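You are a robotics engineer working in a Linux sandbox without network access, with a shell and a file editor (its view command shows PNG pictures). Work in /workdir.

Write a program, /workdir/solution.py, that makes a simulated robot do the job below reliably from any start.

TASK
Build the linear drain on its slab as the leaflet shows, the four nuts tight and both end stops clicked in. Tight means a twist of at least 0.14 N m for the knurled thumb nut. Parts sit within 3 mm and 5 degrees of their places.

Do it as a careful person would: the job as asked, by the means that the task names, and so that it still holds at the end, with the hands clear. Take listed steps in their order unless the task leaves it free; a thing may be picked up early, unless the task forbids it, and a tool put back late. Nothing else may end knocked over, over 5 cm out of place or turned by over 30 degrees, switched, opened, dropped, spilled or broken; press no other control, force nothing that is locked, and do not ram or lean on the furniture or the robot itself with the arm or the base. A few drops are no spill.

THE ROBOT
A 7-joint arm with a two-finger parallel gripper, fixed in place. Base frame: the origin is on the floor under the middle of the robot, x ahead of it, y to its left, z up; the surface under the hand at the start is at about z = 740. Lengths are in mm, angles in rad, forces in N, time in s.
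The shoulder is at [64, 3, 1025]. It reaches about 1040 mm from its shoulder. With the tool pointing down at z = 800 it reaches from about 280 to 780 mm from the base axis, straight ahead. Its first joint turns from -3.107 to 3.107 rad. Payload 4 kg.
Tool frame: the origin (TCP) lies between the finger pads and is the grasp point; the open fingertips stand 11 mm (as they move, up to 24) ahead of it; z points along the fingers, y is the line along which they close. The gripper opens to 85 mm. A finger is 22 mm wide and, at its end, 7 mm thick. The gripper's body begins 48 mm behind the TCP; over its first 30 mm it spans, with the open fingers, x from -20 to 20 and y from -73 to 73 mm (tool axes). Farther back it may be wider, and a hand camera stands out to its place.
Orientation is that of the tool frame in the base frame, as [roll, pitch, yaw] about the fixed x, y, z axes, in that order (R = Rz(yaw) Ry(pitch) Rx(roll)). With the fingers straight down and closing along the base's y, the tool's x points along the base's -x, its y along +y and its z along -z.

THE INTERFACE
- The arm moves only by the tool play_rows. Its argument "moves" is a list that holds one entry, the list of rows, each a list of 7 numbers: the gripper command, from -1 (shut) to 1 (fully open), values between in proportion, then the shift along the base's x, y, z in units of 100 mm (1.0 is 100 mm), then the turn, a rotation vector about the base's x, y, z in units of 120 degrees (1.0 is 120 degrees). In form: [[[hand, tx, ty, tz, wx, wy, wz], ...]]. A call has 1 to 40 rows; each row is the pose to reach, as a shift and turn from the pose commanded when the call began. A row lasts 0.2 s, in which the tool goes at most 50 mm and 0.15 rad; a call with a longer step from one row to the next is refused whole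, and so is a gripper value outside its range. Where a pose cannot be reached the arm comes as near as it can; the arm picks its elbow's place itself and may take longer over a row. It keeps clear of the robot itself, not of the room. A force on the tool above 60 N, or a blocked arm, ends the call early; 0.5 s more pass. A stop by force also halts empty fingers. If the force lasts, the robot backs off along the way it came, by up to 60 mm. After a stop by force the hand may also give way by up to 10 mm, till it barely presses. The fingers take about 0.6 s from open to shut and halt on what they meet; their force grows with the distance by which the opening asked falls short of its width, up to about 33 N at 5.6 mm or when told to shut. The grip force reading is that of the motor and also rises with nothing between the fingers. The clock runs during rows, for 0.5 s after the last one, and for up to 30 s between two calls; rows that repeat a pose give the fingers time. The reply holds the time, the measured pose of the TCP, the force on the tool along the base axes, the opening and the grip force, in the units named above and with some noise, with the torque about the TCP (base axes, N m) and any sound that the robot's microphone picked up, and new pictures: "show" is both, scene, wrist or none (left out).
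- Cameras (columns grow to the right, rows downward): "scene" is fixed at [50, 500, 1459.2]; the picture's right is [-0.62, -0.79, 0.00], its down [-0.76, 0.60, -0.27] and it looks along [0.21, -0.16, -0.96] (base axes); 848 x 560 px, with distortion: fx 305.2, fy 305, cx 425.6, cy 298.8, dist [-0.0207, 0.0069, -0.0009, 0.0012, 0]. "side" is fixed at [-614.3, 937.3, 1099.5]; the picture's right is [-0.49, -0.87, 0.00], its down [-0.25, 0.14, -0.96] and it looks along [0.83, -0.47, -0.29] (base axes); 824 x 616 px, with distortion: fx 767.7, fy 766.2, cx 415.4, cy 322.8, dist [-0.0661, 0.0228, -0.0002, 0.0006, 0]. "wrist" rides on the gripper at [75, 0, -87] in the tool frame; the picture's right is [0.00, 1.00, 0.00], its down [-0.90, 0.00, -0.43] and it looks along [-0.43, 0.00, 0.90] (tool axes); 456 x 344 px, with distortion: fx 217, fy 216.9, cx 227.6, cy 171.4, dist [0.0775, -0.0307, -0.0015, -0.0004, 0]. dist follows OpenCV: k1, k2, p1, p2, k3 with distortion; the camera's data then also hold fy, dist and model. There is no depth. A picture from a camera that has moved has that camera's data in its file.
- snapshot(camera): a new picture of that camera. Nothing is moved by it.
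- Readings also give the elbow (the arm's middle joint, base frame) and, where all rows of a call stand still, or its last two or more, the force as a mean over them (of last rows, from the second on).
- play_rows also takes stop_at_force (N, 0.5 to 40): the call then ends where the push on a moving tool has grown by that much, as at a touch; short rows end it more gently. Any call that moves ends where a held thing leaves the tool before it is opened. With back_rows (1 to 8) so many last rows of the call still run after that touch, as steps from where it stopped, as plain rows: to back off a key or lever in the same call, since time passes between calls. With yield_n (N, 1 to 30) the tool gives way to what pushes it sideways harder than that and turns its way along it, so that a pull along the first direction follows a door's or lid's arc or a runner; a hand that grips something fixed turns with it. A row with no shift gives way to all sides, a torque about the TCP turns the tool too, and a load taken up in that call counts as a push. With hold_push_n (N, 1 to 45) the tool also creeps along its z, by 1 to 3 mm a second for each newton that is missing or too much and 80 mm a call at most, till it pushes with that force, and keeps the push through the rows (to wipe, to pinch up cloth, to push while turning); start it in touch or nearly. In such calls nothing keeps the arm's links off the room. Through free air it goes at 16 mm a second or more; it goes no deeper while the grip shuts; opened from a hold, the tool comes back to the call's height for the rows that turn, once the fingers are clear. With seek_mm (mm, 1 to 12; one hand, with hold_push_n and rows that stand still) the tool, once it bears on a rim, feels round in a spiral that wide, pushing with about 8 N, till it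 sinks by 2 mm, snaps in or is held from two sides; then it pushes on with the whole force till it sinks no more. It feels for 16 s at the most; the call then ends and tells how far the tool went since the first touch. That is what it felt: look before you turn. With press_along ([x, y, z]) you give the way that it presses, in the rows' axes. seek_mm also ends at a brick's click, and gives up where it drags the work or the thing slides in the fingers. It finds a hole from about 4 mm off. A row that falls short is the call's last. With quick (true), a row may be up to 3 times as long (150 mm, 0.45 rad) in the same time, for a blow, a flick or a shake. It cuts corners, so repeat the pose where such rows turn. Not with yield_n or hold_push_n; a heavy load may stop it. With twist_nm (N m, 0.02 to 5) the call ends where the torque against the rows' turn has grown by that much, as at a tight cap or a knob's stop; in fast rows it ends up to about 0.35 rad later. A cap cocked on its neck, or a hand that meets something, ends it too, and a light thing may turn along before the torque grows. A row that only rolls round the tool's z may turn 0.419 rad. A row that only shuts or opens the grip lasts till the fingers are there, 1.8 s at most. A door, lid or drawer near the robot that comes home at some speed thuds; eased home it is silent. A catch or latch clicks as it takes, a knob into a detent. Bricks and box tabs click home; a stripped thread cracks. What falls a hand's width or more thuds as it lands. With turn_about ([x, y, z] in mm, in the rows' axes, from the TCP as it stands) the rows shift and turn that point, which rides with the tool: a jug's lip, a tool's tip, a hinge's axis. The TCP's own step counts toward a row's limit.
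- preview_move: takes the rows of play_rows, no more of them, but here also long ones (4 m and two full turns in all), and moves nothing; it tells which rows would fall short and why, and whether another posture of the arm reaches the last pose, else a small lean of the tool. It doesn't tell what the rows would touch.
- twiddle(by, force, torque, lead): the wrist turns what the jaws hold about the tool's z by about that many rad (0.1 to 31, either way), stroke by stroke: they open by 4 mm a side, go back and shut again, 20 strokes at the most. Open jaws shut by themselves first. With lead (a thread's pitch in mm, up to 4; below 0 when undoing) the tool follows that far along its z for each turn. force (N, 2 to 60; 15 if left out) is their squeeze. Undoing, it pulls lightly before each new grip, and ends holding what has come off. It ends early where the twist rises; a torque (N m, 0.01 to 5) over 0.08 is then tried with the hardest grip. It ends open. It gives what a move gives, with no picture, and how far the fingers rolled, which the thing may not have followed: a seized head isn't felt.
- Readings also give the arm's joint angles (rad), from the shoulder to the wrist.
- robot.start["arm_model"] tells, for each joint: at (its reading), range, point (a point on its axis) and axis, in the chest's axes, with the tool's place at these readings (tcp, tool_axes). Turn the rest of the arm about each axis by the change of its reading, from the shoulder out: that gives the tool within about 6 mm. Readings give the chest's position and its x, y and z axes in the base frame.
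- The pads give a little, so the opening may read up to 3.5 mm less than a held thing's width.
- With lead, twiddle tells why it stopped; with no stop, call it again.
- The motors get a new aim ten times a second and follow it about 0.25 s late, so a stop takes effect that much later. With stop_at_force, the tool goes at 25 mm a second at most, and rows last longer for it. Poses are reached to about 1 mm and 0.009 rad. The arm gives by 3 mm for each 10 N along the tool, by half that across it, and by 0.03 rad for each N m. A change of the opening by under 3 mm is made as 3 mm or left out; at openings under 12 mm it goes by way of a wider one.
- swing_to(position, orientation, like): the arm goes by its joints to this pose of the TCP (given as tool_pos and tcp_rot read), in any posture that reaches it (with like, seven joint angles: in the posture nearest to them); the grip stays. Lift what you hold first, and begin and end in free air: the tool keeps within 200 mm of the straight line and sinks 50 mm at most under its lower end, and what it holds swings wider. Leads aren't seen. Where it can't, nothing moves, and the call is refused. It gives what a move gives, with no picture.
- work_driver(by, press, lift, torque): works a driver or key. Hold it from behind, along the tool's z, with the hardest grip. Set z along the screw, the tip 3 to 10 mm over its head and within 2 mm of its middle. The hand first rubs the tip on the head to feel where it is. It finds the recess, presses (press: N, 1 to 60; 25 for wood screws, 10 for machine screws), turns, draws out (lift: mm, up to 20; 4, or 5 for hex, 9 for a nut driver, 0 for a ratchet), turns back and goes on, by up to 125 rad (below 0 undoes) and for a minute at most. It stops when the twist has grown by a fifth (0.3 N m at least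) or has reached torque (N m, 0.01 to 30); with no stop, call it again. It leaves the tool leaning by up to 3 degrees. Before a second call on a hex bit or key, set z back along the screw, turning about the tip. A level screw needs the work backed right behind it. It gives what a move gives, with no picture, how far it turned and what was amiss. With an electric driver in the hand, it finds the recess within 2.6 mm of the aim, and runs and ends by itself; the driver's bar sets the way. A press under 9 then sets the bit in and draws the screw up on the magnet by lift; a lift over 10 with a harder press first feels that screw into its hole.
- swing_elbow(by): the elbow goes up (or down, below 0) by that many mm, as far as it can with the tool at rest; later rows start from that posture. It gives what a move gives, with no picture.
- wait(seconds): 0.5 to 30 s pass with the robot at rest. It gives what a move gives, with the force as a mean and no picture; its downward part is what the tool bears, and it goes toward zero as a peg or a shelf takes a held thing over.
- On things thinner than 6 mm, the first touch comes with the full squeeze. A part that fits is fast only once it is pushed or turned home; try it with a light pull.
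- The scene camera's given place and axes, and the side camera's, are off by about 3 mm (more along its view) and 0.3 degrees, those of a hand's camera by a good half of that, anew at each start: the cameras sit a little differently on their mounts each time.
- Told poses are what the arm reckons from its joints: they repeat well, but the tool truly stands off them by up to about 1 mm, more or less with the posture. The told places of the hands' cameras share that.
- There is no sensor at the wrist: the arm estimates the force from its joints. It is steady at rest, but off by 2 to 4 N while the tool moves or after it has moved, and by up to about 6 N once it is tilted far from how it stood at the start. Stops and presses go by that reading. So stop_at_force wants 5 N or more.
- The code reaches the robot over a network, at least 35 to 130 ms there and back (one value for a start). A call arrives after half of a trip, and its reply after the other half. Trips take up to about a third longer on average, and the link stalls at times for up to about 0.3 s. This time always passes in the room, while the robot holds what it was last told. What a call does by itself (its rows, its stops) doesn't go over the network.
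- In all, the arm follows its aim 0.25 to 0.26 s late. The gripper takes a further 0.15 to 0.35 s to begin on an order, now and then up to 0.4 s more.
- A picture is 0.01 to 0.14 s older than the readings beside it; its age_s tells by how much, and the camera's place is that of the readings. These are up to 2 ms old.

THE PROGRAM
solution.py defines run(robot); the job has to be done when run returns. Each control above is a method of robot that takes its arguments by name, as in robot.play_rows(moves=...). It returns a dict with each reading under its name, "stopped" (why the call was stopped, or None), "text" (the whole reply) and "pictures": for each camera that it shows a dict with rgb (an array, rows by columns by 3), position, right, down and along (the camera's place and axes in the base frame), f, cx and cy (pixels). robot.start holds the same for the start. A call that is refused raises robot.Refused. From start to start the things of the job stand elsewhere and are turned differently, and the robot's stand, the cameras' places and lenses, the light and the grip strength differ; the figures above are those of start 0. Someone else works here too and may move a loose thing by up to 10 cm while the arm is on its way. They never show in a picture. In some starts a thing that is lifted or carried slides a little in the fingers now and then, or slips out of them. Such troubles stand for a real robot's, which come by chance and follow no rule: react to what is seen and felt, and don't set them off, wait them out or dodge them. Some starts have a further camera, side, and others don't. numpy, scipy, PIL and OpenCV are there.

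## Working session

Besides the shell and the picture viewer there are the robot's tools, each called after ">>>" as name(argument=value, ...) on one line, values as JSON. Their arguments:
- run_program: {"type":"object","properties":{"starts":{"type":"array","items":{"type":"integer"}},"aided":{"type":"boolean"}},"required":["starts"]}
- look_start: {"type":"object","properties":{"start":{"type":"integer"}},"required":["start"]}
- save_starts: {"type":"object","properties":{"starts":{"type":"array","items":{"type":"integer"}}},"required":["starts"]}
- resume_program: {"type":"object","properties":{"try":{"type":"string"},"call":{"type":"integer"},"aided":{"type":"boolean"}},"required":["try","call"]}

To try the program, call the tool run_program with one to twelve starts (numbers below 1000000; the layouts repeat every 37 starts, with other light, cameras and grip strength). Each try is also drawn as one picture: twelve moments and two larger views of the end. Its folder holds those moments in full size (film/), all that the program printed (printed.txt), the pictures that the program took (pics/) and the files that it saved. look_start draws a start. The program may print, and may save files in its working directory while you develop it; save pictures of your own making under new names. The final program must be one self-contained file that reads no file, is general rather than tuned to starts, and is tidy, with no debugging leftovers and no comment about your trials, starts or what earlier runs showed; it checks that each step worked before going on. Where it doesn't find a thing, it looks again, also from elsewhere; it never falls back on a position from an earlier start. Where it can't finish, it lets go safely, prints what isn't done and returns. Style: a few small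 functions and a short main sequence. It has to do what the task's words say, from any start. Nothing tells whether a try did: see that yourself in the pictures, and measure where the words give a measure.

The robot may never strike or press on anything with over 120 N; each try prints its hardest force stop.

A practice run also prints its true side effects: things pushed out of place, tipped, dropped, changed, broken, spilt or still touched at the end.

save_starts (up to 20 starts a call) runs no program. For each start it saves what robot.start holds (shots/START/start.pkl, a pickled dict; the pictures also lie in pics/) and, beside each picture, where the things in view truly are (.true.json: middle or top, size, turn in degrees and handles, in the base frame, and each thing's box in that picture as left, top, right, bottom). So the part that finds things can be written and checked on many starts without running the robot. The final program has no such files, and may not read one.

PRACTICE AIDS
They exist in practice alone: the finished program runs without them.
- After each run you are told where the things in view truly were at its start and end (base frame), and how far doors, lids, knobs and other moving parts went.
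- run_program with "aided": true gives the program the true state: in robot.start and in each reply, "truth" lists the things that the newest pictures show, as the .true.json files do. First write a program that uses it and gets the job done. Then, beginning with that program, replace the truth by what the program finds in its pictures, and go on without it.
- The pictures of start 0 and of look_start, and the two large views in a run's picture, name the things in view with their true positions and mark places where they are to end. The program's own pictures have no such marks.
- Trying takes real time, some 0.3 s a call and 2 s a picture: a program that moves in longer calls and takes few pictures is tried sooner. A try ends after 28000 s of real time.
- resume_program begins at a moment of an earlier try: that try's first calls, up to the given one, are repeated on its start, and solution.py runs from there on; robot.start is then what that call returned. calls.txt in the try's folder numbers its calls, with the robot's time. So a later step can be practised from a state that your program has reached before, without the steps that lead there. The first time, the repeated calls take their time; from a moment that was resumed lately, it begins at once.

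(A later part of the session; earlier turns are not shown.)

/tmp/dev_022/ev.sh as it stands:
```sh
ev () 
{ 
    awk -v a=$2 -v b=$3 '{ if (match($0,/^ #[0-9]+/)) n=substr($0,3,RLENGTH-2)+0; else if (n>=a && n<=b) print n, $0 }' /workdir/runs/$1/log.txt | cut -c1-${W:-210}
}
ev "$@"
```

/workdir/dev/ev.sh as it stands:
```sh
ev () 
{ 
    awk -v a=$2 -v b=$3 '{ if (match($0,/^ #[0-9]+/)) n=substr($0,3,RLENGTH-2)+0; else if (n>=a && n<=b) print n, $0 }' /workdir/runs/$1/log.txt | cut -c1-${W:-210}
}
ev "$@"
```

```bash
cd /workdir/dev; cat p9_job.py; cat t46.py; cat dv.py; cat devlog.py
```

```text
from p8_hand import *


# ---------------------------------------------------------------- the job

# For each kind, in the leaflet's order: what it is built on, where its underside sits on that, how high over its seat
# it first meets something, the push that it is given, and the places on its top where its height is felt afterwards.
Step = namedtuple('Step', 'host spots entry push tops')
STEPS = {
    'seal': Step('slab', [(0, 0, 8)], 14, 12, []),
    'sleeve': Step('slab', [(x, y, 0) for x, y in STUDS], 48, 0, []),
    'channel': Step('slab', [(0, 0, 12)], 18, 15, []),
    'nut': Step('slab', [(x, y, 35) for x, y in STUDS], 13, 0, [(0, 0, 14)]),
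    'end stop': Step('channel', [(131 * side, 0, 1.5) for side in SIDES], 22, 32, [(0, 0, 16)]),
    'trap': Step('channel', [(0, 0, -18.7)], 17, 15, [(19, 0, 13.5)]),
    'sieve': Step('channel', [(0, 0, -7.3)], 16, 0, [(0, 0, 15)]),
    'bridge': Step('channel', [(70 * side, 0, -0.5) for side in SIDES], 24, 0, [(0, 0, 9.75)]),
    'carrier': Step('channel', [(0, 0, 23)], 9, 0, [(66 * side, 0, -0.2) for side in SIDES]),
    'strip': Step('carrier', [(x, 0, 0.3) for x in (81.5, -81.5, 0)], 12, 0, [(0, 0, 6)]),
}
SEATED_SCORE = {'seal': 0.62, 'trap': 0.47, 'carrier': 0.68, 'strip': 0.6}
THREAD, TWIST, TRIES = 6.5, 0.22, 10


def host_of(bench, kind):
    return next(thing for thing in [bench.slab, *bench.built] if thing.kind == STEPS[kind].host)


def seat_of(bench, kind, spot):
    return host_of(bench, kind).pose @ pose(spot + Z * SHAPES[kind].half[2])


def line_up(load, local):
    """Holds the part just over its seat, and returns the seat as the picture from there shows it."""
    bench, kind = load.bench, load.thing.kind
    host = host_of(bench, kind)
    view = load.carry(shifted(host.pose @ local, Z * (STEPS[kind].entry + 7)))
    blockers = [thing for thing in [*bench.built, Thing(kind, view.tool @ load.held)] if thing is not host]
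    seen, borne, length = fit([view], host.shape, host.pose, (1, 1, 0.2, 0, 0, 0.2), 4, blockers)
    note('host', difference(seen, host.pose)[[0, 1, 2, 5]] * [1, 1, 1, 57], borne, length)  # DEV
    if host.kind == 'channel':
        host.pose = seen
    return seen @ local


def lower(load, goal):
    """Lets the part down into its seat, feeling for the way if it catches. Tells whether it got there."""
    arm, kind = load.arm, load.thing.kind
    step, tool = STEPS[kind], load.tool_for(goal)
    home = tool[2, 3] + {'nut': THREAD + 2.3, 'strip': 3}.get(kind, 3.7)
    arm.move(shifted(tool, Z * (step.entry + 4)), 5)
    arm.move(shifted(tool, -Z), 2, stop_at_force=6)
    note('lowered', difference(arm.pose, tool)[:3])  # DEV
    if load.in_hand() and arm.pose[2, 3] > home:
        arm.stay(10, hold_push_n=10, seek_mm=3, press_along=[0, 0, -1])
        note('sought', difference(arm.pose, tool)[:3])  # DEV
    if load.in_hand() and step.push and arm.pose[2, 3] < home + 3:
        arm.stay(8, hold_push_n=step.push, press_along=[0, 0, -1])
        note('pushed', difference(arm.pose, tool)[:3])  # DEV
    load.check()
    down = arm.pose[2, 3] < home
    if not down:
        arm.move(shifted(tool, Z * (step.entry + 10)), 5)
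    return down


def screw(arm, by, lead):
    """Turns the nut between the fingers, and tells what stopped it, if anything."""
    arm.call('twiddle', by=by, force=15, torque=TWIST, lead=lead)
    arm.opening = 34
    return str(arm.reply['stopped'] or '')


def withdraw(arm):
    """Lifts the hand and rolls the wrist away from its stops."""
    arm.move(shifted(arm.aim, Z * 30), 8)
    arm.move(nudged(arm.aim, np.r_[0, 0, 0, -0.4 * arm.reply['joint angles'][6] * Z]))


def install(bench, kind, spot):
    """Fetches a part and sets it into its seat. After repeated mishaps it is first laid down on a level place."""
    seat = seat_of(bench, kind, spot)
    if bench.mishaps % 3 == 2:
        fetch(bench, kind, seat).put_aside()
    load = fetch(bench, kind, seat)
    local = inverse(host_of(bench, kind).pose) @ load.grasp.goal
    if not any(lower(load, line_up(load, local)) for _ in range(3)):
        raise Mishap(f'the {kind} does not go into its seat')
    if kind == 'nut':
        screw(bench.arm, 4, 1.0)
        bench.load = None
        withdraw(bench.arm)
    else:
        load.let_go(load.grasp.release)


def seated(bench, kind, seat):
    """The part, if one of two pictures shows it at its seat."""
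    seat = shifted(seat, Z * THREAD * (kind == 'nut') / 2)
    for aside in (0, 45):
        view = bench.view_of(seat[:3, 3] + aside * seat[:3, 1], max(160, 1.5 * SHAPES[kind].radius) + aside, Thing(kind, seat))
        search = Search([view], kind, bench.bare, [bench.slab, *bench.built])
        search.focus(seat[:3, 3])
        starts = [shifted(seat, along * seat[:3, 0]) for along in ((0, 2.5, -2.5) if kind == 'strip' else [0])]
        thing = max((search.trial(start, (1.5, 1.5, 0.2 + 2 * (kind == 'nut'), 0, 0, 1.5)) for start in starts),
                    key=lambda other: other.score)
        note('inspected', kind, difference(thing.pose, seat)[[0, 1, 2, 5]] * [1, 1, 1, 57], thing.score)  # DEV
        near = np.linalg.norm(thing.place[:2] - seat[:2, 3]) < (6 if kind == 'strip' else 3.5)
        if near and thing.score > SEATED_SCORE.get(kind, 0.55):
            return thing
    return None


def reach_for(bench, seat, point, width, opening, yaws=CROSSWISE):
    """Brings the fingertips down to a point on a seated part."""
    arm = bench.arm
    tool = min((seat @ tool_at(np.array(point), pointing_down(yaw), width) for yaw in yaws), key=strain)
    arm.opening = opening
    arm.travel(shifted(tool, Z * 16), bench.ground())
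    arm.move(tool, 2.5, stop_at_force=6)
    return tool


def press(bench, seat, point, push=5):
    """Presses on a part with shut fingers, and tells how far it stands over its seat there."""
    arm = bench.arm
    tool = reach_for(bench, seat, point, 0, 0)
    arm.stay(8, hold_push_n=push)
    proud = arm.pose[2, 3] - tool[2, 3]
    note('pressed', proud)  # DEV
    arm.move(shifted(arm.aim, Z * 25), 5)
    return proud


def run_nut(bench, seat, by):
    """Turns a nut on its stud until something stops it, and tells whether that was the full twist."""
    arm, stop = bench.arm, ''
    place = reach_for(bench, seat, 8 * Z, 22, 34)[:3, 3]
    for depth in (0, 1, 2, 2):
        if not stop:
            arm.move(pose(place - depth * Z, arm.aim[:3, :3]), 2)
            stop = screw(arm, by, 0.2 * np.sign(by))
    arm.grip(34)
    withdraw(arm)
    return 'torque asked for' in stop


def tighten(bench, seat):
    """Screws a nut down until it takes the twist. One that binds or spins on the way is screwed off again."""
    tight = any(run_nut(bench, seat, 25) for _ in range(3))
    down = tight and press(bench, seat, STEPS['nut'].tops[0]) < 2.5
    if not down:
        run_nut(bench, seat, -25)
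    return down


def true_up(bench, strip, seat):
    """Slides a strip along the carrier until the picture shows it at its place."""
    arm = bench.arm
    for tolerance in (1.4, 1.4, 1.8, 2.2):
        error = (seat[:3, 3] - strip.place) @ seat[:3, 0]
        if abs(error) < tolerance:
            return True
        reach_for(bench, strip.pose, 1.5 * Z, 39, 53, LENGTHWISE)
        arm.grip(0)
        arm.move(shifted(arm.aim, error * seat[:3, 0] + Z * 0.5), 1)
        arm.grip(53)
        arm.move(shifted(arm.aim, Z * 25), 8)
        bench.built.remove(strip)
        strip.pose = (seated(bench, 'strip', seat) or strip).pose
        bench.built.append(strip)
    return False


def secure(bench, thing, seat):
    """Tightens, clicks in or trues up a part as called for. Returns how high it stands, infinite if that fails."""
    kind, heard = thing.kind, bench.arm.heard
    note('heard', heard)  # DEV
    if kind == 'nut':
        return 0 if tighten(bench, seat) else np.inf
    if kind == 'end stop' and heard.rfind('snap') <= heard.rfind('pop'):
        press(bench, seat, STEPS[kind].tops[0], 42)
    if kind == 'strip' and not true_up(bench, thing, seat):
        return np.inf
    return max((press(bench, seat, point) for point in STEPS[kind].tops), key=abs, default=0)


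def accept(bench, kind, spot):
    """Tells whether a part is seen and felt to be fast in its seat. One that sits there badly counts as loose."""
    seat = seat_of(bench, kind, spot)
    thing = seated(bench, kind, seat)
    if not thing:
        return False
    bench.built.append(thing)
    proud = secure(bench, thing, seat)
    if not -3.5 < proud < 1.8:
        bench.built.remove(thing)
        bench.loose += [thing] * bool(proud > 0)
    return thing in bench.built


def attempt(bench, kind, spot):
    """One try at building a part in. After a mishap it first frees the hand and sees where things have gone."""
    if bench.load:
        bench.load.put_aside()
    if bench.mishaps:
        bench.relocate()
    if bench.mishaps and bench.missing(kind):
        if accept(bench, kind, spot):
            return
        bench.look_round(kind, seat_of(bench, kind, spot)[:3, 3])
    install(bench, kind, spot)
    if not accept(bench, kind, spot):
        raise Mishap(f'the {kind} is not fast in its seat')


def build(bench, kind, spot):
    """Builds one part in, trying again after mishaps."""
    bench.arm.heard = ''
    for bench.mishaps in range(TRIES):
        try:
            return attempt(bench, kind, spot)
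        except Mishap as mishap:
            note('MISHAP', mishap)  # DEV
            if bench.mishaps == TRIES - 1:
                raise


def run(robot):
    arm, bench = Arm(robot), None
    work = [(kind, spot) for kind, step in STEPS.items() for spot in step.spots]
    try:
        bench = dev_bench(globals(), arm, work)  # DEV
        bench = bench or Bench(arm)
        while work:
            save_state(bench)  # DEV
            build(bench, *work[0])
            work.pop(0)
        save_state(bench)  # DEV
        print('The drain is built.')
    except Mishap as mishap:
        print(f'Stopped, as {mishap}. Not done: {", ".join(kind for kind, _ in work)}.')
        if bench and bench.load:
            bench.load.put_aside()
    arm.move(shifted(arm.aim, Z * 80))
from dv import *
from p9_job import *
b,V=bench('023_start119',31)
cs=[44,46,48,50,52,78,80,82,84,86,88,33]
sheet([crop(V[c],(305,462,784) if c!=33 else (434,286,763),70) for c in cs],4)
# dev helpers for the tidy library
import sys,glob,json,re,time
from p3_view import *
from cam import load
from mont import mont
np.set_printoptions(precision=2,suppress=True,linewidth=200)
CAM=pose((75,0,-87),np.array([[0,1,0],[-.902,0,-.4318],[-.4318,0,.902]]).T)
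def loadview(f,camera,width=85):
    p=load(f);C=pose(p['position'],Rotation.from_matrix(np.array([p['right'],p['down'],p['along']]).T).as_matrix())
    return View(p,C@inverse(CAM),width,camera)
def draw(view,things,k=2,crop=None,size=None):
    U=[]
    for shape,place in things:
        i,o=shape.edges(apply(inverse(place),view.eye));u=view.project(apply(place,shape.points[i]));U.append(u[sample(view.free,u)>.5])
    lo=np.zeros(2,int);im=view.rgb.clip(0,255).astype(np.uint8)[:,:,::-1]
    if crop is not None:
        c=view.project(things[0][1][:3,3]);r=int(crop*217/np.linalg.norm(things[0][1][:3,3]-view.eye));lo=(c-r).astype(int)
        im=cv2.getRectSubPix(im,(2*r+1,2*r+1),tuple(map(float,lo+r)));k=size/(2*r+1)
    im=cv2.resize(im,None,fx=k,fy=k,interpolation=cv2.INTER_CUBIC)
    for u in U:
        for a in u: cv2.circle(im,tuple(((a-lo+.5)*k).astype(int)),1 if k>2.5 else 0,(0,0,255),-1)
    return im
def show(T): 
    return f"{T[:3,3]} z{T[:3,2]} yaw{heading(T[:3,0]):.2f}"
NAMES={'outlet seal':'seal','height sleeve':'sleeve','drain channel':'channel','support bridge':'bridge','odour trap':'trap','hair sieve':'sieve','tile carrier':'carrier','stone strip':'strip','knurled thumb nut':'nut','end stop':'end stop'}
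def truth(d):
    T=json.load(open(d+'/truth.json'));return T['things'] if isinstance(T,dict) else T
import pickle
def state(run,call=None):
    from p4_find import Thing
    f=sorted(glob.glob(f'/workdir/runs/{run}/state*.pkl'));f=f[-1] if call is None else f'/workdir/runs/{run}/state{call:04d}.pkl'
    S=pickle.load(open(f,'rb'));cam=Camera();cam.error=S['err'];cam.grey=S['grey']
    for k in('slab','boards','loose','built'): S[k]=[Thing(*x) for x in S[k]]
    S['slab']=S['slab'][0];S['cam']=cam;return S
def runviews(run,cam):
    """call number (log numbering) -> View"""
    L=[l for l in open(f'/workdir/runs/{run}/log.txt') if l.startswith(' #') and "'show'" in l]
    F=[f for f in sorted(glob.glob(f'/workdir/runs/{run}/pics/*_wrist.png'))]
    F=F[len(F)-len(L):]
    class Lazy(dict):
        def __getitem__(s,k):
            v=dict.__getitem__(s,k)
            if isinstance(v,tuple): v=loadview(v[0],cam,v[1]);s[k]=v
            return v
    return Lazy({int(l.split()[0][1:]):(f,float(re.search(r' w ([\d.]+)',l).group(1))) for l,f in zip(L,F)})
class FakeArm: pass
def bench(run,call):
    import p9_job
    a=FakeArm();a.camera=Camera();b=p9_job.load_state(vars(p9_job),a,run,call);p9_job.DEV.out='print';return b,runviews(run,b.arm.camera)
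def crop(view,point,r=45,size=375,things=()):
    return draw(view,[(Shape([box((0,.01),(0,.01),(0,.01))]),pose(point))]+[(t.shape,t.pose) for t in things],crop=r,size=size)[:size,:size]
def sheet(ims,cols=4,out='m1.png'):
    h=max(i.shape[0] for i in ims);w=max(i.shape[1] for i in ims)
    ims=[cv2.copyMakeBorder(i,0,h-i.shape[0],0,w-i.shape[1],0) for i in ims];ims+=[ims[0]*0]*(-len(ims)%cols)
    cv2.imwrite(out,np.vstack([np.hstack(ims[k:k+cols]) for k in range(0,len(ims),cols)]))
import numpy as np,os,time,pickle,re
import cv2; cv2.setNumThreads(1)
try:
    from threadpoolctl import threadpool_limits; threadpool_limits(1)
except Exception: pass
np.set_printoptions(precision=2,suppress=True,linewidth=250)
class DEV:
    out=None;calls=0
def note(*a):
    t=' '.join(f'{x:.2f}' if isinstance(x,(float,np.floating)) else str(x) for x in a)
    t=re.sub(r' +',' ',t).replace('[ ','[').replace(' ]',']')
    if DEV.out=='print': print(t)
    elif DEV.out is None:
        with open('log.txt','a') as f: print(t,file=f)
def note_reply(name,r,options):
    DEV.calls+=1
    rest=[l for l in r['text'].split('\n') if not l.startswith(('chest','elbow','joint','time','tool_pos','tcp_rot','wrist_','width','gripper_f')) and l.strip()]
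    note(f'  #{DEV.calls}',name,{k:v for k,v in options.items() if k not in('moves','position','orientation','like')} or '',f"t{r['time']}",np.array(r['tool_pos']),'F',np.array(r['wrist_force']),'w',r['width'],'g',r['gripper_force'],'q',np.round(r['joint angles'],1),re.sub(r'; the commanded pose.*?got','',' | '.join(rest))[:400],'STOP' if r['stopped'] else '')
def keep(name,x):
    pickle.dump(x,open(name+'.pkl','wb'))
def save_state(b,first=False):
    if not os.path.exists('grounds.npz'): np.savez_compressed('grounds.npz',bare=b.bare.heights.astype(np.float32),room=b.room.heights.astype(np.float32),inset=b.bare.inset.astype(np.float16))
    t=lambda L:[(x.kind,x.pose,x.score) for x in L]
    keep(f'state{DEV.calls:04d}',dict(slab=t([b.slab]),boards=t(b.boards),loose=t(b.loose),built=t(b.built),err=b.arm.camera.error,grey=b.arm.camera.grey,middle=b.bare.middle,aim=b.arm.aim,opening=b.arm.opening))
    note('STATE',DEV.calls,'built',len(b.built),'loose',len(b.loose),f'cpu {time.process_time():.0f}')
def load_state(G,arm,folder,call):
    S=pickle.load(open(f'/workdir/runs/{folder}/state{call:04d}.pkl','rb'));N=np.load(f'/workdir/runs/{folder}/grounds.npz')
    b=G['Bench'].__new__(G['Bench']);t=lambda L:[G['Thing'](*x) for x in L]
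    b.arm=arm;b.slab=t(S['slab'])[0];b.boards=t(S['boards']);b.loose=t(S['loose']);b.built=t(S['built']);b.mishaps=0;b.refuted=[];b.load=None;b.luck=np.random.default_rng(1)
    inset=N['inset'].astype(np.float32);b.bare=G['Ground'](S['middle'],N['bare'],inset);b.room=G['Ground'](S['middle'],N['room'],inset)
    arm.camera.error=S['err'];arm.camera.grey=S['grey'];arm.opening=S['opening'];DEV.calls=call
    return b
def dev_bench(G,arm,work):
    """On a resumed try, loads the state named in /workdir/dev/resume.txt."""
    if arm.robot.start['time']<1:
        import json; json.dump(arm.robot.start.get('truth'),open('truth.json','w'));return None
    folder,call=open('/workdir/dev/resume.txt').read().split();b=load_state(G,arm,folder,int(call));del work[:len(b.built)];return b
```

```bash
cd /workdir/dev; cat p5_arm.py; cat p2_shapes.py
```

```text
from p4_find import *


# ---------------------------------------------------------------- the arm and the room around it

SHOULDER = np.array([60, 0, 1025.0])
UPPER_ARM, FOREARM, WRIST, STRETCHED = 421, 314, 309.5, 733
LENS, SIGHT = np.array([75, 0, -87.0]), unit(np.array([-0.22, 0, 0.97]))
OPEN = 85


class Mishap(Exception):
    """A step went wrong, and may be tried again after a new look."""


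def pointing_down(yaw, tilt=0):
    """Tool axes with x toward yaw, and the fingers tilted that way."""
    return turn(Z, yaw) @ turn(X, 180) @ turn(Y, tilt)


def lean_and_spin(tool):
    """How the tool leans from pointing down, and how it is spun from facing away from the robot."""
    lean = swing(-Z, tool[:3, 2])
    return lean, wrapped(heading(Rotation.from_rotvec(-lean).apply(tool[:3, 0])) - heading(tool[:3, 3] - SHOULDER))


def strain(tool):
    """How awkward a tool pose is for the arm with its elbow up; infinite where it can't be had."""
    reach = tool[:3, 3] - WRIST * tool[:3, 2] - SHOULDER
    stretch, way, left = np.linalg.norm(reach), unit(reach), unit(np.cross(Z, reach))
    if not 255 < stretch < STRETCHED:
        return np.inf
    along = (stretch ** 2 + UPPER_ARM ** 2 - FOREARM ** 2) / (2 * stretch)
    forearm = unit(reach - along * way - np.sqrt(UPPER_ARM ** 2 - along ** 2) * np.cross(way, left))
    hinge, bend = unit(np.cross(forearm, tool[:3, 2])), angle(forearm, tool[:3, 2])
    twist = abs(signed_angle(left, hinge, forearm))
    roll = max(abs(signed_angle(-hinge, tool[:3, 1], tool[:3, 2])), abs(lean_and_spin(tool)[1]))
    if bend > 110 or twist > 115 or roll > 152:
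        return np.inf
    excess = np.array([300 - stretch, stretch - 685, 22 - bend, bend - 95, twist - 70, roll - 105])
    return excess.clip(0) @ (1 / 45, 1 / 30, 1 / 15, 1 / 15, 1 / 40, 1 / 40) + roll / 600


def within_reach(tool):
    """The tool pose, drawn in toward the robot if the arm is too short for it."""
    reach = tool[:3, 3] - WRIST * tool[:3, 2] - SHOULDER
    excess = np.linalg.norm(reach[:2]) - np.sqrt(max(STRETCHED ** 2 - reach[2] ** 2, 0))
    return shifted(tool, -unit(reach * (1, 1, 0)) * max(excess, 0))


def way_between(start, goal):
    """Poses from start to goal that never spin the tool through the stop of the wrist."""
    (lean, spin), (last_lean, last_spin) = lean_and_spin(start), lean_and_spin(goal)
    shift = goal[:3, 3] - start[:3, 3]
    count = 1 + int(max(np.linalg.norm(shift) / 35, (np.degrees(np.linalg.norm(last_lean - lean)) + abs(last_spin - spin)) / 7))
    poses = []
    for share in np.linspace(0, 1, count + 1):
        place = start[:3, 3] + share * shift
        upright = pointing_down(heading(place - SHOULDER) + spin + share * (last_spin - spin))
        poses.append(pose(place, Rotation.from_rotvec(lean + share * (last_lean - lean)).as_matrix() @ upright))
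    return poses


def skin(blocks, spacing):
    """Points all over the surface of some blocks."""
    points = []
    for block in blocks:
        lines = [np.linspace(a, b, 2 + int(abs(b - a) / spacing)) for a, b in block]
        mesh = np.stack(np.meshgrid(*lines, indexing='ij'), -1)
        shell = np.ones(mesh.shape[:3], bool)
        shell[1:-1, 1:-1, 1:-1] = False
        points.append(mesh[shell])
    return np.concatenate(points)


@lru_cache(None)
def hand_points(width, opening, margin):
    """Points on the fingers as they close from opening to width, with a margin around them, and on the rest."""
    tip, outer = fingertip(width), opening / 2 + margin
    fingers = [((-x, x), (a * width / 2, a * (outer + thick)), (tip - back, tip - front)) for a in SIDES
               for x, thick, back, front in ((8, 7, 2, 0), (11 + margin, 7, 5, 2), (11 + margin, 10, 9, 5),
                                             (11 + margin, 13.5, 40, 9))]
    return skin(fingers, 2.5), skin(finger_blocks(opening)[6:] + BODY_BLOCKS, 11)


class Ground:
    """For each millimetre of the bench, the height of what stands there and how far inside the clear top it is."""

    def __init__(self, middle, heights=None, inset=np.zeros((1500, 1500), np.float32)):
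        self.middle, self.inset = middle[:2].round(), inset
        self.heights = np.full(inset.shape, middle[2], np.float32) if heights is None else heights

    def cells(self, points):
        return (np.asarray(points)[..., :2] - self.middle + 750.5).astype(np.int32).clip(0, 1499)

    def __call__(self, points, heights=None):
        cells = self.cells(points)
        return (self.heights if heights is None else heights)[cells[..., 1], cells[..., 0]]

    def under(self, things):
        """This ground with some things on it."""
        quads = [quad for thing in things for quad in apply(thing.pose, thing.shape.quads)]
        heights = np.zeros_like(self.heights)
        for quad in sorted(quads, key=lambda corners: corners[:, 2].max()):
            cv2.fillConvexPoly(heights, self.cells(quad), float(quad[:, 2].max()))
        return Ground(self.middle, np.maximum(heights, self.heights), self.inset)

    @cached_property
    def widened(self):
        return cv2.dilate(self.heights, cv2.getStructuringElement(cv2.MORPH_ELLIPSE, (15, 15)))

    def clearance(self, tool, fine, coarse):
        """The least height over the ground of points on the tool, the coarse ones with a margin."""
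        fine, coarse = apply(tool, fine), apply(tool, coarse)
        return min((fine[:, 2] - self(fine)).min(), (coarse[:, 2] - self(coarse, self.widened)).min() - 4)


class Arm:
    """Moves the tool. aim follows the commanded pose, about which the readings scatter."""

    def __init__(self, robot):
        self.robot, self.camera, self.opening, self.heard = robot, Camera(), OPEN, ''
        self.read(robot.start)

    def read(self, reply, aim=None):
        self.reply, self.width, self.force = reply, reply['width'], np.array(reply['wrist_force'])
        self.heard += str(reply.get('heard', ''))
        self.pose = pose(reply['tool_pos'], Rotation.from_euler('xyz', reply['tcp_rot']).as_matrix())
        self.arrived = aim is not None and not reply['stopped'] and np.all(
            np.abs(difference(aim, self.pose)) < (3, 3, 3, 0.03, 0.03, 0.03))
        self.readings = min(self.readings + 1, 5) if self.arrived else 1
        self.aim = nudged(aim, difference(self.pose, aim) / self.readings) if self.arrived else self.pose
        return self.arrived

    def call(self, name, aim=None, **options):
        reply = getattr(self.robot, name)(**options)
        note_reply(name, reply, options)  # DEV
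        if aim is not None and not reply['stopped'] and 'hold_push_n' not in options and np.abs(aim[:3, 3] - reply['tool_pos']).max() > 3: note('short', aim[:3, 3] - reply['tool_pos'])  # DEV
        return self.read(reply, aim)

    def follow(self, poses, **options):
        """Plays one row for each pose, and tells whether the tool got to the last."""
        for first in range(0, len(poses), 40):
            rows = [np.r_[2 * self.opening / OPEN - 1, difference(goal, self.aim) / np.repeat([100, np.radians(120)], 3)]
                    for goal in poses[first:first + 40]]
            if not self.call('play_rows', poses[first + len(rows) - 1], moves=[np.array(rows).tolist()], **options):
                return False
        return True

    def line(self, start, goal, step=35):
        change = difference(goal, start)
        count = 1 + int(max(np.linalg.norm(change[:3]) / step, np.linalg.norm(change[3:]) / 0.13))
        return [nudged(start, change * k / count) for k in range(1, count + 1)]

    def move(self, goal, step=35, **options):
        return self.follow(self.line(self.aim, goal, step) + [goal], **options)

    def stay(self, rows, **options):
        return self.follow([self.aim] * rows, **options)

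    def grip(self, opening):
        self.opening = float(np.clip(opening, 0, OPEN))
        self.stay(3)

    def swing_to(self, goal):
        """Goes by the joints, into the posture with the elbow up."""
        like = [np.radians(heading(goal[:3, 3] - SHOULDER)), 0.5, 0, 1.5, 0, 1.1, np.radians(lean_and_spin(goal)[1])]
        turns = Rotation.from_matrix(goal[:3, :3]).as_euler('xyz')
        try:
            return self.call('swing_to', goal, position=goal[:3, 3].tolist(), orientation=turns.tolist(), like=like)
        except self.robot.Refused:
            return False

    def travel(self, goal, ground, load=np.zeros((0, 3))):
        """Goes up, across and down to the goal, so that the hand and its load stay over everything."""
        fine, coarse = hand_points(round(self.width), round(max(self.width, self.opening)), 0)
        goal = within_reach(goal)
        points, way = np.r_[fine[::7], coarse, load], way_between(self.aim, goal)
        level = max(step[2, 3] + 6 - ground.clearance(step, points[:1], points) for step in way)
        way = way_between(*(shifted(end, Z * max(0, level - end[2, 3])) for end in (self.aim, goal)))
        corners = [self.aim, *map(within_reach, [way[0], *way, way[-1]]), goal, goal]
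        if self.follow([step for a, b in zip(corners, corners[1:]) for step in self.line(a, b, 45)]):
            return True
        return not self.reply['stopped'] and np.linalg.norm(difference(goal, self.pose)) < 25 and self.move(goal, 8)

    def look(self):
        self.stay(1, show='wrist')
        return View(self.reply['pictures']['wrist'], self.pose, self.width, self.camera)


def vantage(target, distance, yaw, tilt):
    """The tool pose whose camera has the target well in sight at a distance."""
    axes = pointing_down(yaw, tilt)
    return pose(target - axes @ (LENS + distance * SIGHT), axes)
from p1_geo import *


# ---------------------------------------------------------------- what the things look like

SIDES = (1, -1)
STUDS = [(85 * a, 56.5 * b) for a in SIDES for b in SIDES]


def slab_shape():
    return Shape([box((-170, 170), (-95, 95), (-20, 0)), lathe([(31, 0), (31, 22), (25, 22), (25, 1.5), (0, 1.5)])]
                 + [lathe([(2.8, 0), (2.8, 48), (0, 48)], at, 12) for at in STUDS], spacing=4, centred=False)


def hole(radius, top, at=(0, 0)):
    return lathe([(radius + 0.05, top + 0.05), (radius, top + 0.05), (radius, top)], at)


def channel_shape():
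    rims = [box((-140, 140), (26 * a, 29 * a), (46.9, 47)) for a in SIDES]
    lugs = [box((x - 12, x + 12), (28 * np.sign(y), 68 * np.sign(y)), (22.9, 23)) for x, y in STUDS]
    walls = [box((-140, 140), (26 * a, 29 * a), (20, 46.9)) for a in SIDES]
    return Shape(rims + lugs + [hole(17, 23)] + [hole(4, 23, at) for at in STUDS],
                 walls + [box((-140, 140), (-26, 26), (20, 23)), lathe([(0, 0), (20, 0), (20, 20)])], 4, shiny=True)


def carrier_shape():
    def frame(low, high):
        return ([box((-125, 125), (21 * a, 23 * a), (low, high)) for a in SIDES]
                + [box((123 * a, 125 * a), (-21, 21), (low, high)) for a in SIDES])
    return Shape(frame(8.9, 9), frame(0, 8.9) + [box((-123, 123), (-21, 21), (0, 4.3))], 4, shiny=True)


def bridge_shape():
    return Shape([box((-8, 8), (-25.5, 25.5), (13.5, 23.5))]
                 + [box((-8, 8), (15 * a, 24.7 * a), (0, 13.5)) for a in SIDES]
                 + [box((-8, 8), (23.5 * a, 25.5 * a), (23.5, 27.5)) for a in SIDES])


SHAPES = {
    'slab': slab_shape(),
    'board': Shape([box((-165, 165), (-115, 115), (0, 12))], spacing=6),
    'pegs': Shape([lathe([(3.5, 6), (3.5, 19), (0, 19)], (-143.5, y), 12) for y in (-84, -28, 28, 84)], centred=False),
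    'rails': Shape([box((104 * a, 116 * a), (2, 76), (6, 29.5)) for a in SIDES], centred=False),
    'seal': Shape([lathe([(20.4, 0), (24.6, 0), (24.6, 14), (28.1, 14), (28.1, 22), (21, 22), (20.4, 0)])]),
    'sleeve': Shape([lathe([(3.6, 0), (8.9, 0), (8.9, 32), (3.6, 32), (3.6, 0)], sides=24)]),
    'channel': channel_shape(),
    'nut': Shape([lathe([(3.1, 0), (7.2, 0), (7.2, 10), (11.4, 10), (11.4, 28), (3.1, 28), (3.1, 0)], sides=24)]),
    'end stop': Shape([box((-5, 5), (-25.5, 25.5), (0, 32))]),
    'trap': Shape([lathe([(0, 0), (15.8, 0), (16.5, 2), (16.5, 17), (22.3, 17), (22.3, 27), (15, 27), (14, 24), (14, 3)])],
                  [lathe([(14, 3), (0, 3)])]),
    'sieve': Shape([lathe([(0, 0), (12.5, 0), (13.5, 15.6), (19.4, 15.6), (19.4, 18), (6, 18), (6, 30), (0, 30)])]),
    'bridge': bridge_shape(),
    'carrier': carrier_shape(),
    'strip': Shape([box((-39.5, 39.5), (-19.5, 19.5), (0, 12))]),
}


def fingertip(width):
    """How far the fingertips stand ahead of the TCP."""
    return 11 + 52 * (np.sqrt(1 - (width / 114.3 - 0.087) ** 2) - 0.755)


def finger_blocks(width):
    """Pads, fingers and their links in tool axes, as ranges of x, y and z."""
    tip, inner = fingertip(width), width / 2
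    spans = ((11, inner, inner + 7, tip - 38, tip), (11, inner + 7, inner + 10, tip - 9, tip - 5),
             (10, inner + 7, inner + 13.5, tip - 42, tip - 9), (12, inner + 3, inner + 34, -60, tip - 39),
             (20, 0, 64 + inner / 4, -95, tip - 72 + inner / 3))
    return [((-x, x), (a * y0, a * y1), (z0, z1)) for x, y0, y1, z0, z1 in spans for a in SIDES]


# The palm with the wrist, the camera, the box opposite it and the arm's own camera.
BODY_BLOCKS = [((-38, 38), (-38, 38), (-350, -80)), ((38, 98), (-14, 14), (-125, -80)),
               ((-54, -38), (-24, 24), (-124, -80)), ((38, 80), (-48, 48), (-168, -141))]
```

```bash
cd /workdir/dev; W=170 bash ev.sh 023_start119 31 130 | head -70; ls ../runs/023_start119 | head -30
```

```text
31 found sleeve [597.68 375.71 768.32] 0.49 <sleeve [597.9 374.5 768.3] z[-0. 0. 1.] x-2.2 s0.85>
31 found sleeve [387.68 172.71 768.32] 0.49 <sleeve [388.3 173. 768.2] z[0. 0. 1.] x-3.5 s0.92>
31 found sleeve [475.18 102.71 768.32] 0.47 <sleeve [476.3 102.9 768.3] z[0. -0. 1.] x136.3 s0.94>
31 found sleeve [513.68 81.71 754.91] 0.46 <sleeve [512.6 82.1 755.] z[0. -0. 1.] x79.6 s0.81>
31 found sieve [541.88 181.19 768.32] 0.50 <sieve [540.5 180.8 767.3] z[0. 0. 1.] x159.9 s0.79>
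31 found sieve [530.24 173.43 768.32] 0.25 <sieve [540.4 180.7 767.2] z[-0. -0. 1.] x32.1 s0.79>
31 found sieve [530.24 188.95 768.32] 0.17 <sieve [540.5 180.8 767.2] z[-0. -0. 1.] x35.0 s0.80>
31 found sieve [549.64 169.55 768.32] 0.11 <sieve [540.5 180.8 767.2] z[-0. 0. 1.] x30.3 s0.80>
31 found sieve [549.64 192.83 768.32] 0.07 <sieve [540.5 180.8 767.2] z[0. -0. 1.] x1.8 s0.79>
31 found sieve [557.4 181.19 768.32] 0.05 <sieve [544.3 182.7 770.3] z[0.63 0.03 -0.77] x-179.1 s0.45>
31 found bridge [566.18 270.71 768.32] 0.47 <bridge [557. 263.2 765.9] z[0. 0. 1.] x135.2 s0.83>
31 found bridge [590.68 218.21 768.32] 0.46 <bridge [597. 223.9 766.] z[-0. -0. 1.] x135.2 s0.83>
31 found strip [550.98 401.91 762.32] 0.47 <strip [540.2 392.3 756.] z[-0. -0. 1.] x45.0 s0.94>
31 found strip [570.48 339.51 762.32] 0.49 <strip [582.8 328.8 758.3] z[-0. 0. 1.] x134.4 s0.84>
31 found strip [636.78 277.11 762.32] 0.50 <strip [646.6 286.8 758.] z[0. 0. 1.] x45.2 s0.97>
31 found trap [485.92 233.49 768.32] 0.50 <trap [487.7 233.1 765.5] z[-0. 0. 1.] x7.4 s0.95>
31 found seal [430.18 296.63 767.32] 0.20 <seal [434.6 286.5 763.2] z[-0. 0. 1.] x-64.3 s0.84>
31 found end stop [517.18 302.21 768.32] 0.33 <end stop [516.8 302. 768.4] z[0. -0. 1.] x134.6 s0.75>
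31 found end stop [461.18 165.71 768.32] 0.28 <end stop [456.4 169.9 777.8] z[0.91 -0.41 -0.] x66.1 s0.27>
31 found end stop [380.68 246.21 768.32] 0.26 <end stop [372.7 247.3 777.8] z[0.7 -0.72 -0.] x44.3 s0.28>
31 found end stop [482.18 347.71 768.32] 0.21 <end stop [477.6 341.6 768.3] z[0. -0. 1.] x135.0 s0.87>
31 found end stop [398.18 344.21 754.91] 0.21 <end stop [406.7 338.8 743.9] z[-0.71 0.7 -0.] x-44.7 s0.46>
31 found end stop [454.18 400.21 754.91] 0.20 <end stop [435.5 386.7 775.5] z[0. 0. 1.] x135.3 s0.37>
31 found end stop [503.18 123.71 768.32] 0.18 <end stop [496.6 126.3 777.8] z[0.6 0.8 -0.] x143.3 s0.29>
31 found end stop [657.18 417.71 754.91] 0.17 <end stop [663.6 424.4 754.9] z[0. 0. 1.] x40.0 s0.60>
31 found end stop [503.18 284.71 768.32] 0.15 <end stop [516.8 302. 768.4] z[0. -0. 1.] x134.6 s0.75>
31 found end stop [293.18 179.71 754.91] 0.15 <end stop [0. 0. 0.] z[0. 0. 1.] x0.0 s0.00>
31 found end stop [604.68 477.21 754.91] 0.14 <end stop [620.4 474. 754.9] z[0. 0. 1.] x42.1 s0.59>
31 found nut [461.18 165.71 768.32] 0.17 <nut [461.6 168.1 766.3] z[-0. -0. 1.] x-33.6 s0.87>
31 found nut [380.68 246.21 768.32] 0.16 <nut [382.4 246.8 766.3] z[-0. 0. 1.] x-1.3 s0.84>
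31 found nut [422.68 204.21 768.32] 0.16 <nut [422.1 207.2 766.2] z[0. -0. 1.] x-30.6 s0.86>
31 found nut [499.68 123.71 768.32] 0.14 <nut [501.4 128.7 766.3] z[-0. 0. 1.] x-0.7 s0.81>
31 STATE 31 built 0 loose 20 cpu 59
33 refit <trap [487.7 234.1 765.7] z[0. -0. 1.] x9.1 s0.96> [-0.05 0.98 0.19 0. 0. 1.66]
33 anew <seal [434.7 286.6 763.2] z[0. -0. 1.] x-65.0 s0.80> <seal [434.7 286.6 763.2] z[-0. -0. 1.] x-2.0 s0.81>
33 refit <seal [434.7 286.6 763.2] z[0. -0. 1.] x-65.0 s0.80> [0.14 0.13 0.05 0. 0. -0.74]
33 refit <nut [382.8 247.1 766.3] z[0. -0. 1.] x-1.9 s0.80> [0.4 0.37 0.05 0. 0. -0.56]
33 building <seal [434.7 286.6 763.2] z[0. -0. 1.] x-65.0 s0.80> 0.01 23 23 39.99 60.25
35 refit <seal [434.8 286.6 763.2] z[-0. 0. 1.] x-63.0 s0.78> [0.04 -0.02 -0.04 -0. -0. 1.96]
35 refit <seal [434.7 286.6 763.1] z[0. -0. 1.] x-63.1 s0.84> [-0.03 -0.01 -0.06 0. 0. -0.06]
40 MISHAP the seal is not in the fingers
44 relocated [-0.28 0.27 0.08 -0. -0. 0.02] 0.68
46 inspected seal [0.19 0.12 0.07 -0.05] 0.39
48 inspected seal [-2.75 -0.81 -0.01 0.] 0.43
52 found seal [300.94 470.91 775.49] 0.42 <seal [310.9 452. 786.1] z[0.54 -0.84 -0.] x122.9 s0.51>
52 found seal [300.94 465.29 796.01] 0.30 <seal [310.4 449.9 795.5] z[0.69 -0.67 0.27] x-39.8 s0.50>
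52 found seal [306.56 448.43 774.54] 0.18 <seal [310.8 445.5 789.5] z[0.48 -0.84 0.26] x-61.2 s0.52>
52 found seal [413.34 358.51 753.91] 0.14 <seal [429.4 376.4 787.5] z[-0.74 0.67 -0.] x-42.3 s0.22>
52 found seal [284.08 487.77 775.45] 0.12 <seal [302.6 485.2 806.7] z[0.78 0.59 0.21] x32.4 s0.38>
52 found seal [463.92 409.09 753.91] 0.11 <seal [476. 407. 771.1] z[0.11 -0.39 0.92] x-65.7 s0.23>
52 found seal [205.4 268.59 753.91] 0.09 <seal [0. 0. 0.] z[0. 0. 1.] x0.0 s0.00>
52 found seal [413.34 369.75 774.54] 0.09 <seal [429.4 376.4 787.5] z[-0.74 0.67 -0.] x-42.2 s0.23>
52 found seal [323.42 465.29 774.54] 0.07 <seal [310.5 449.8 795.2] z[0.69 -0.67 0.27] x-38.4 s0.50>
76 found seal [452.66 386.55 753.91] 0.15 <seal [452.1 373.1 763.5] z[-0.7 0.69 0.17] x137.9 s0.33>
76 found seal [121.08 572.01 753.91] 0.13 <seal [121.1 586.2 772.2] z[0.73 -0.68 0.07] x-60.1 s0.48>
76 found seal [194.14 645.07 753.91] 0.11 <seal [190.9 656.9 767.] z[0.73 -0.69 -0.] x-133.5 s0.32>
76 found seal [368.36 296.63 753.91] 0.09 <seal [375.7 295.5 767.5] z[-0.7 0.69 0.17] x136.6 s0.37>
76 found seal [137.94 588.87 753.91] 0.09 <seal [128.8 594.2 771.] z[0.72 -0.68 0.08] x-70.9 s0.41>
76 found seal [435.8 369.69 753.91] 0.09 <seal [447.9 369.7 776.9] z[-0.72 0.7 -0.] x-44.2 s0.27>
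76 found seal [211. 661.93 753.91] 0.07 <seal [186.8 652.2 767.] z[-0.74 0.67 -0.] x-42.3 s0.31>
76 found seal [469.52 403.41 753.91] 0.06 <seal [469.8 396.4 767.] z[0.6 -0.8 -0.] x126.7 s0.24>
76 found seal [424.56 695.65 753.91] 0.06 <seal [0. 0. 0.] z[0. 0. 1.] x0.0 s0.00>
88 found seal [300.92 470.85 775.49] 0.44 <seal [309.5 454.9 784.7] z[0.28 -0.56 0.78] x-68.9 s0.64>
88 found seal [300.92 465.23 796.01] 0.31 <seal [309.5 454.3 783.6] z[0.21 -0.4 0.89] x-63.3 s0.51>
88 found seal [306.54 448.37 774.54] 0.19 <seal [308.3 456.8 779.4] z[0.15 -0.39 0.91] x-63.2 s0.54>
88 found seal [284.06 487.71 775.45] 0.13 <seal [292.7 488.9 777.9] z[-0. -0. 1.] x-3.3 s0.42>
88 found seal [447.04 386.55 753.91] 0.13 <seal [448.7 381.8 767.] z[-0.71 0.7 -0.] x-44.4 s0.25>
88 found seal [362.74 296.63 753.91] 0.11 <seal [371.8 292.8 763.1] z[-0.7 0.69 0.17] x135.1 s0.39>
88 found seal [132.32 583.25 753.91] 0.10 <seal [125.2 590.1 767.] z[0.74 -0.67 -0.] x-132.0 s0.34>
88 found seal [188.52 639.45 753.91] 0.09 <seal [168.2 633.4 767.] z[-0.75 0.67 -0.] x-41.8 s0.31>
calls.txt
film
film.png
grounds.npz
log.txt
pics
printed.txt
solution.py
state0031.pkl
truth.json
```

```bash
cd /workdir/dev; cat p3_view.py; cat ev.sh lg.sh mis.sh
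```

```text
from p2_shapes import *


# ---------------------------------------------------------------- pictures and fitting

# Ranges of warmth, greenness and lightness, as logarithms against the slab's grey.
TINTS = {
    'pale': ((-0.3, 0.3), (-0.08, 0.08), (-0.3, 0.45)),
    'brown': ((0.14, 0.68), (-0.11, 0.11), (-2, 0.6)),
    'wood': ((0.36, 0.65), (0.01, 0.11), (-1.0, 0.3)),
    'blue': ((-2, -0.2), (-0.2, 0.05), (-2, 0.5)),
    'green': ((-0.4, 0.2), (0.12, 1), (-2, 0.5)),
    'orange': ((0.72, 3), (-0.2, 0.13), (-1.8, 0.5)),
    'stone': ((0.16, 0.37), (0.005, 0.085), (-0.15, 0.6)),
    'white': ((-0.16, 0.18), (-0.05, 0.07), (-0.3, 1)),
    'steel': ((-0.16, 0.16), (-0.05, 0.05), (-0.7, 1)),
    'grey': ((-0.2, 0.24), (-0.033, 0.04), (-1.3, 0.12)),
    'black': ((-0.16, 0.28), (-0.033, 0.04), (-3, -0.38)),
    'glossy': ((-0.16, 0.28), (-0.033, 0.04), (-3, -0.15)),
    'brass': ((0.58, 2), (0.06, 0.4), (-1.6, 0.6)),
}


class Camera:
    """What is learnt about the hand's camera: its mounting error and the colour of the light."""

    def __init__(self):
        self.error, self.grey = np.eye(4), np.full(3, 165.0)


class View:
    """One picture of the hand's camera, freed of distortion, with the fingers masked out."""

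    def __init__(self, picture, tool, width, camera):
        axes = np.array([picture['right'], picture['down'], picture['along']]).T
        self.told, self.tool, self.camera = pose(picture['position'], Rotation.from_matrix(axes).as_matrix()), tool, camera
        self.focal = np.array([picture['f'], picture.get('fy', picture['f'])])
        self.centre = np.array([picture['cx'], picture['cy']])
        lens = np.r_[np.c_[np.diag(self.focal), self.centre], [Z]]
        size = picture['rgb'].shape[1::-1]
        maps = cv2.initUndistortRectifyMap(lens, np.array(picture.get('dist', [0] * 5), float), None, lens, size, cv2.CV_32F)
        self.rgb = cv2.remap(picture['rgb'].astype(np.float32), *maps, cv2.INTER_CUBIC, borderMode=cv2.BORDER_REPLICATE)
        free = cv2.remap(np.ones(size[::-1], np.uint8), *maps, cv2.INTER_NEAREST)
        for block in finger_blocks(width):
            corners = self.project(apply(tool, box(*block)[0]))
            cv2.fillConvexPoly(free, cv2.convexHull(corners.round().astype(np.int32)), 0)
        self.free = cv2.erode(free, np.ones((5, 5), np.uint8), borderValue=0).astype(np.float32)

    def tint(self, name):
        """How well each pixel matches a named colour, from 0 to 1."""
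        red, green, blue = np.log(cv2.GaussianBlur(self.rgb, (0, 0), 0.7).clip(0) / self.camera.grey + 0.08).transpose(2, 0, 1)
        match = self.free.copy()
        for value, (low, high), soft in zip((red - blue, green - (red + blue) / 2, (red + green + blue) / 3),
                                            TINTS[name], (0.08, 0.03, 0.2)):
            match *= (np.minimum(value - low, high - value) / soft + 0.5).clip(0, 1)
        return match

    @cached_property
    def grain(self):
        """The way across the picture's edges, as cosine and sine of twice its angle."""
        smooth = np.log(cv2.GaussianBlur(self.rgb, (0, 0), 0.6).clip(0) + 25)
        across, down = (cv2.Sobel(smooth, cv2.CV_32F, k, 1 - k) / 8 for k in (1, 0))
        double = np.dstack([(across ** 2 - down ** 2).sum(2), 2 * (across * down).sum(2)])
        return cv2.GaussianBlur(double * (self.free / ((across ** 2 + down ** 2).sum(2) + 0.004))[..., None], (0, 0), 1)

    @property
    def pose(self):
        return self.told @ self.camera.error

    @property
    def eye(self):
        return self.pose[:3, 3]

    def project(self, points):
        local = apply(inverse(self.pose), points)
        return local[..., :2] / np.maximum(local[..., 2:], 1) * self.focal + self.centre

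    def on_level(self, pixels, height):
        rays = np.c_[(np.asarray(pixels) - self.centre) / self.focal, np.ones(len(pixels))] @ self.pose[:3, :3].T
        return self.eye + rays * (height - self.eye[2]) / np.minimum(rays[:, 2:], -0.05)

    def sees(self, points):
        return sample(self.free, self.project(points)) > 0.9


def sample(image, pixels, how=cv2.INTER_LINEAR):
    """The image's values at pixel positions, zero outside."""
    flat = np.asarray(pixels, np.float32).reshape(-1, 2)
    padded = np.concatenate([flat, np.zeros((256 - len(flat) % 256, 2), np.float32)]).reshape(-1, 256, 2)
    values = cv2.remap(image, padded, None, how).reshape((-1,) + image.shape[2:])
    return values[:len(flat)].reshape(np.shape(pixels)[:-1] + image.shape[2:])


def in_sight(view, points, blockers):
    """Which points are in the picture and hidden by none of the blocking things."""
    seen = view.sees(points)
    for thing in blockers:
        eye, local = apply(inverse(thing.pose), view.eye), apply(inverse(thing.pose), points)
        near = seen & (np.linalg.norm(np.cross(unit(local - eye), eye), axis=1) < thing.shape.radius)
        if near.any():
            seen[near] = thing.shape.depth(eye, local[near]) > 0.99
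    return seen


def edge_matches(view, shape, place, reach, blockers):
    """For each visible edge point: the way across it, how far off the picture's edge is, its strength and weight."""
    index, _ = shape.edges(apply(inverse(place), view.eye))
    index = index[in_sight(view, apply(place, shape.points[index]), blockers)]
    points = apply(place, shape.points[index])
    pixels = view.project(points)
    stretch = view.project(points + shape.stretches[index] @ place[:3, :3].T) - pixels
    along = unit(stretch)
    across = along[:, ::-1] * (-1, 1)
    steps = np.arange(-reach - 1, reach + 1.1, 0.5)
    lines = pixels[:, None] + steps[:, None] * across[:, None]
    ahead, middle, behind = (sample(view.rgb, lines + k * along[:, None], cv2.INTER_CUBIC) for k in (1, 0, -1))
    profile = (ahead + middle + behind) / 3
    slope = np.linalg.norm(profile[:, 2:] - profile[:, :-2], axis=2)
    askew = np.linalg.norm(ahead - behind, axis=2)[:, 2:-2] / 2
    before, peak, after = slope[:, :-2], slope[:, 1:-1], slope[:, 2:]
    clear = np.maximum(peak - askew - 1, 0) * (peak >= before) * (peak > after) * (sample(view.free, lines[:, 2:-2]) > 0.5)
    if shape.shiny:
        outward = view.project(points + (shape.left + shape.right)[index] * (1, 1, 0) @ place[:3, :3].T) - pixels
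        clear *= (profile[:, 3:-1] - profile[:, 1:-3]).sum(2) * np.sum(outward * across, 1)[:, None] < 0
    strength = clear / (clear + 4 + 0.03 * profile[:, 2:-2].sum(2) / 3)
    offsets = steps[2:-2] + 0.25 * (before - after) / np.minimum(before - 2 * peak + after, -1e-6)
    best = np.arange(len(index)), (strength ** 2 * np.exp(-(steps[2:-2] / reach) ** 2)).argmax(1)
    return points, across, offsets[best].clip(-reach, reach), strength[best], np.linalg.norm(stretch, axis=1).clip(0, 4)


def edge_slopes(view, points, across, middle):
    """How edge points move across their edges as the thing, and as the camera, shifts and turns."""
    local = apply(inverse(view.pose), points)
    flat = across * view.focal / local[:, 2:]
    slope = np.c_[flat, -np.sum(flat * local[:, :2], 1) / local[:, 2]]
    outer = slope @ view.pose[:3, :3].T
    return np.c_[outer, np.cross(points - middle, outer), -slope, -np.cross(local, slope)]


def fit(views, shape, start, slack, reach=4, blockers=(), axes=np.eye(3), calibrate=False):
    """Lays a shape's edges on those of the pictures. slack is the doubt in mm and degrees along and about the axes.

    Returns the pose, the share of its edges that the pictures bear out and their length in pixels."""
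    spread = np.r_[slack[:3], np.radians(slack[3:]), np.array([3, 3, 3, 0.005, 0.005, 0.005]) * calibrate] + 1e-7
    basis = np.kron(np.diag([1, 1, 0, 0]), axes) + np.kron(np.diag([0, 0, 1, 1]), np.eye(3))
    place, camera, state = start, views[0].camera, np.zeros(12)
    if calibrate:
        state[6:] = difference(camera.error, np.eye(4)) / spread[6:]
    for span in np.maximum(np.round(2 * reach * np.array([1, 1, 0.7, 0.5, 0.3, 0, 0])) / 2, 1.5):
        matches = [edge_matches(view, shape, place, span, blockers) for view in views]
        slopes = np.concatenate([edge_slopes(view, *match[:2], place[:3, 3]) for view, match in zip(views, matches)])
        slopes = slopes @ basis * spread
        offsets, strength, length = (np.concatenate([match[k] for match in matches]) for k in (2, 3, 4))
        step = np.zeros(12)
        for scale in (span, span / 2, span / 3, span / 3):
            weights = length * strength ** 2 / (1 + ((offsets - slopes @ step) / scale) ** 2) ** 2 / (4 * scale)
            step = np.linalg.solve((slopes.T * weights) @ slopes + np.eye(12), (slopes.T * weights) @ offsets - state)
        state += step
        change = basis @ (state * spread)
        place = nudged(start, change[:6])
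        if calibrate:
            camera.error = nudged(np.eye(4), change[6:])
    borne = length * strength * np.exp(-((offsets - slopes @ step) / 0.9) ** 2)
    return place, borne.sum() / (length.sum() + 20), length.sum()
ev () 
{ 
    awk -v a=$2 -v b=$3 '{ if (match($0,/^ #[0-9]+/)) n=substr($0,3,RLENGTH-2)+0; else if (n>=a && n<=b) print n, $0 }' /workdir/runs/$1/log.txt | cut -c1-${W:-210}
}
ev "$@"
#!/bin/bash
# compact log: lg.sh folder from to [all]
awk -v a=$2 -v b=$3 '{ if (match($0,/^ #[0-9]+/)) n=substr($0,3,RLENGTH-2)+0; if (n>=a && n<=b) print }' /workdir/runs/$1/log.txt | sed -E 's/play_rows //; s/ q \[[^]]*\]//; s/mean force: \[[^]]*\]//; s/([0-9]\.[0-9])0 /\1 /g' | { if [ -z "$4" ]; then grep -v "'show': 'wrist'"; else cat; fi; } | cut -c1-${W:-330}
#!/bin/bash
for d in /workdir/runs/$1*; do echo -n "${d##*start}: "; awk '{ if (match($0,/^ #[0-9]+/)) n=substr($0,3,RLENGTH-2)+0; else if ($1=="MISHAP"||$1=="NO") {sub(/MISHAP /,""); sub(/ \[.*/,""); if ($0!=last) printf "#%d %s; ", n, $0; else printf "+"; last=$0} } END {print ""}' $d/log.txt; done
```

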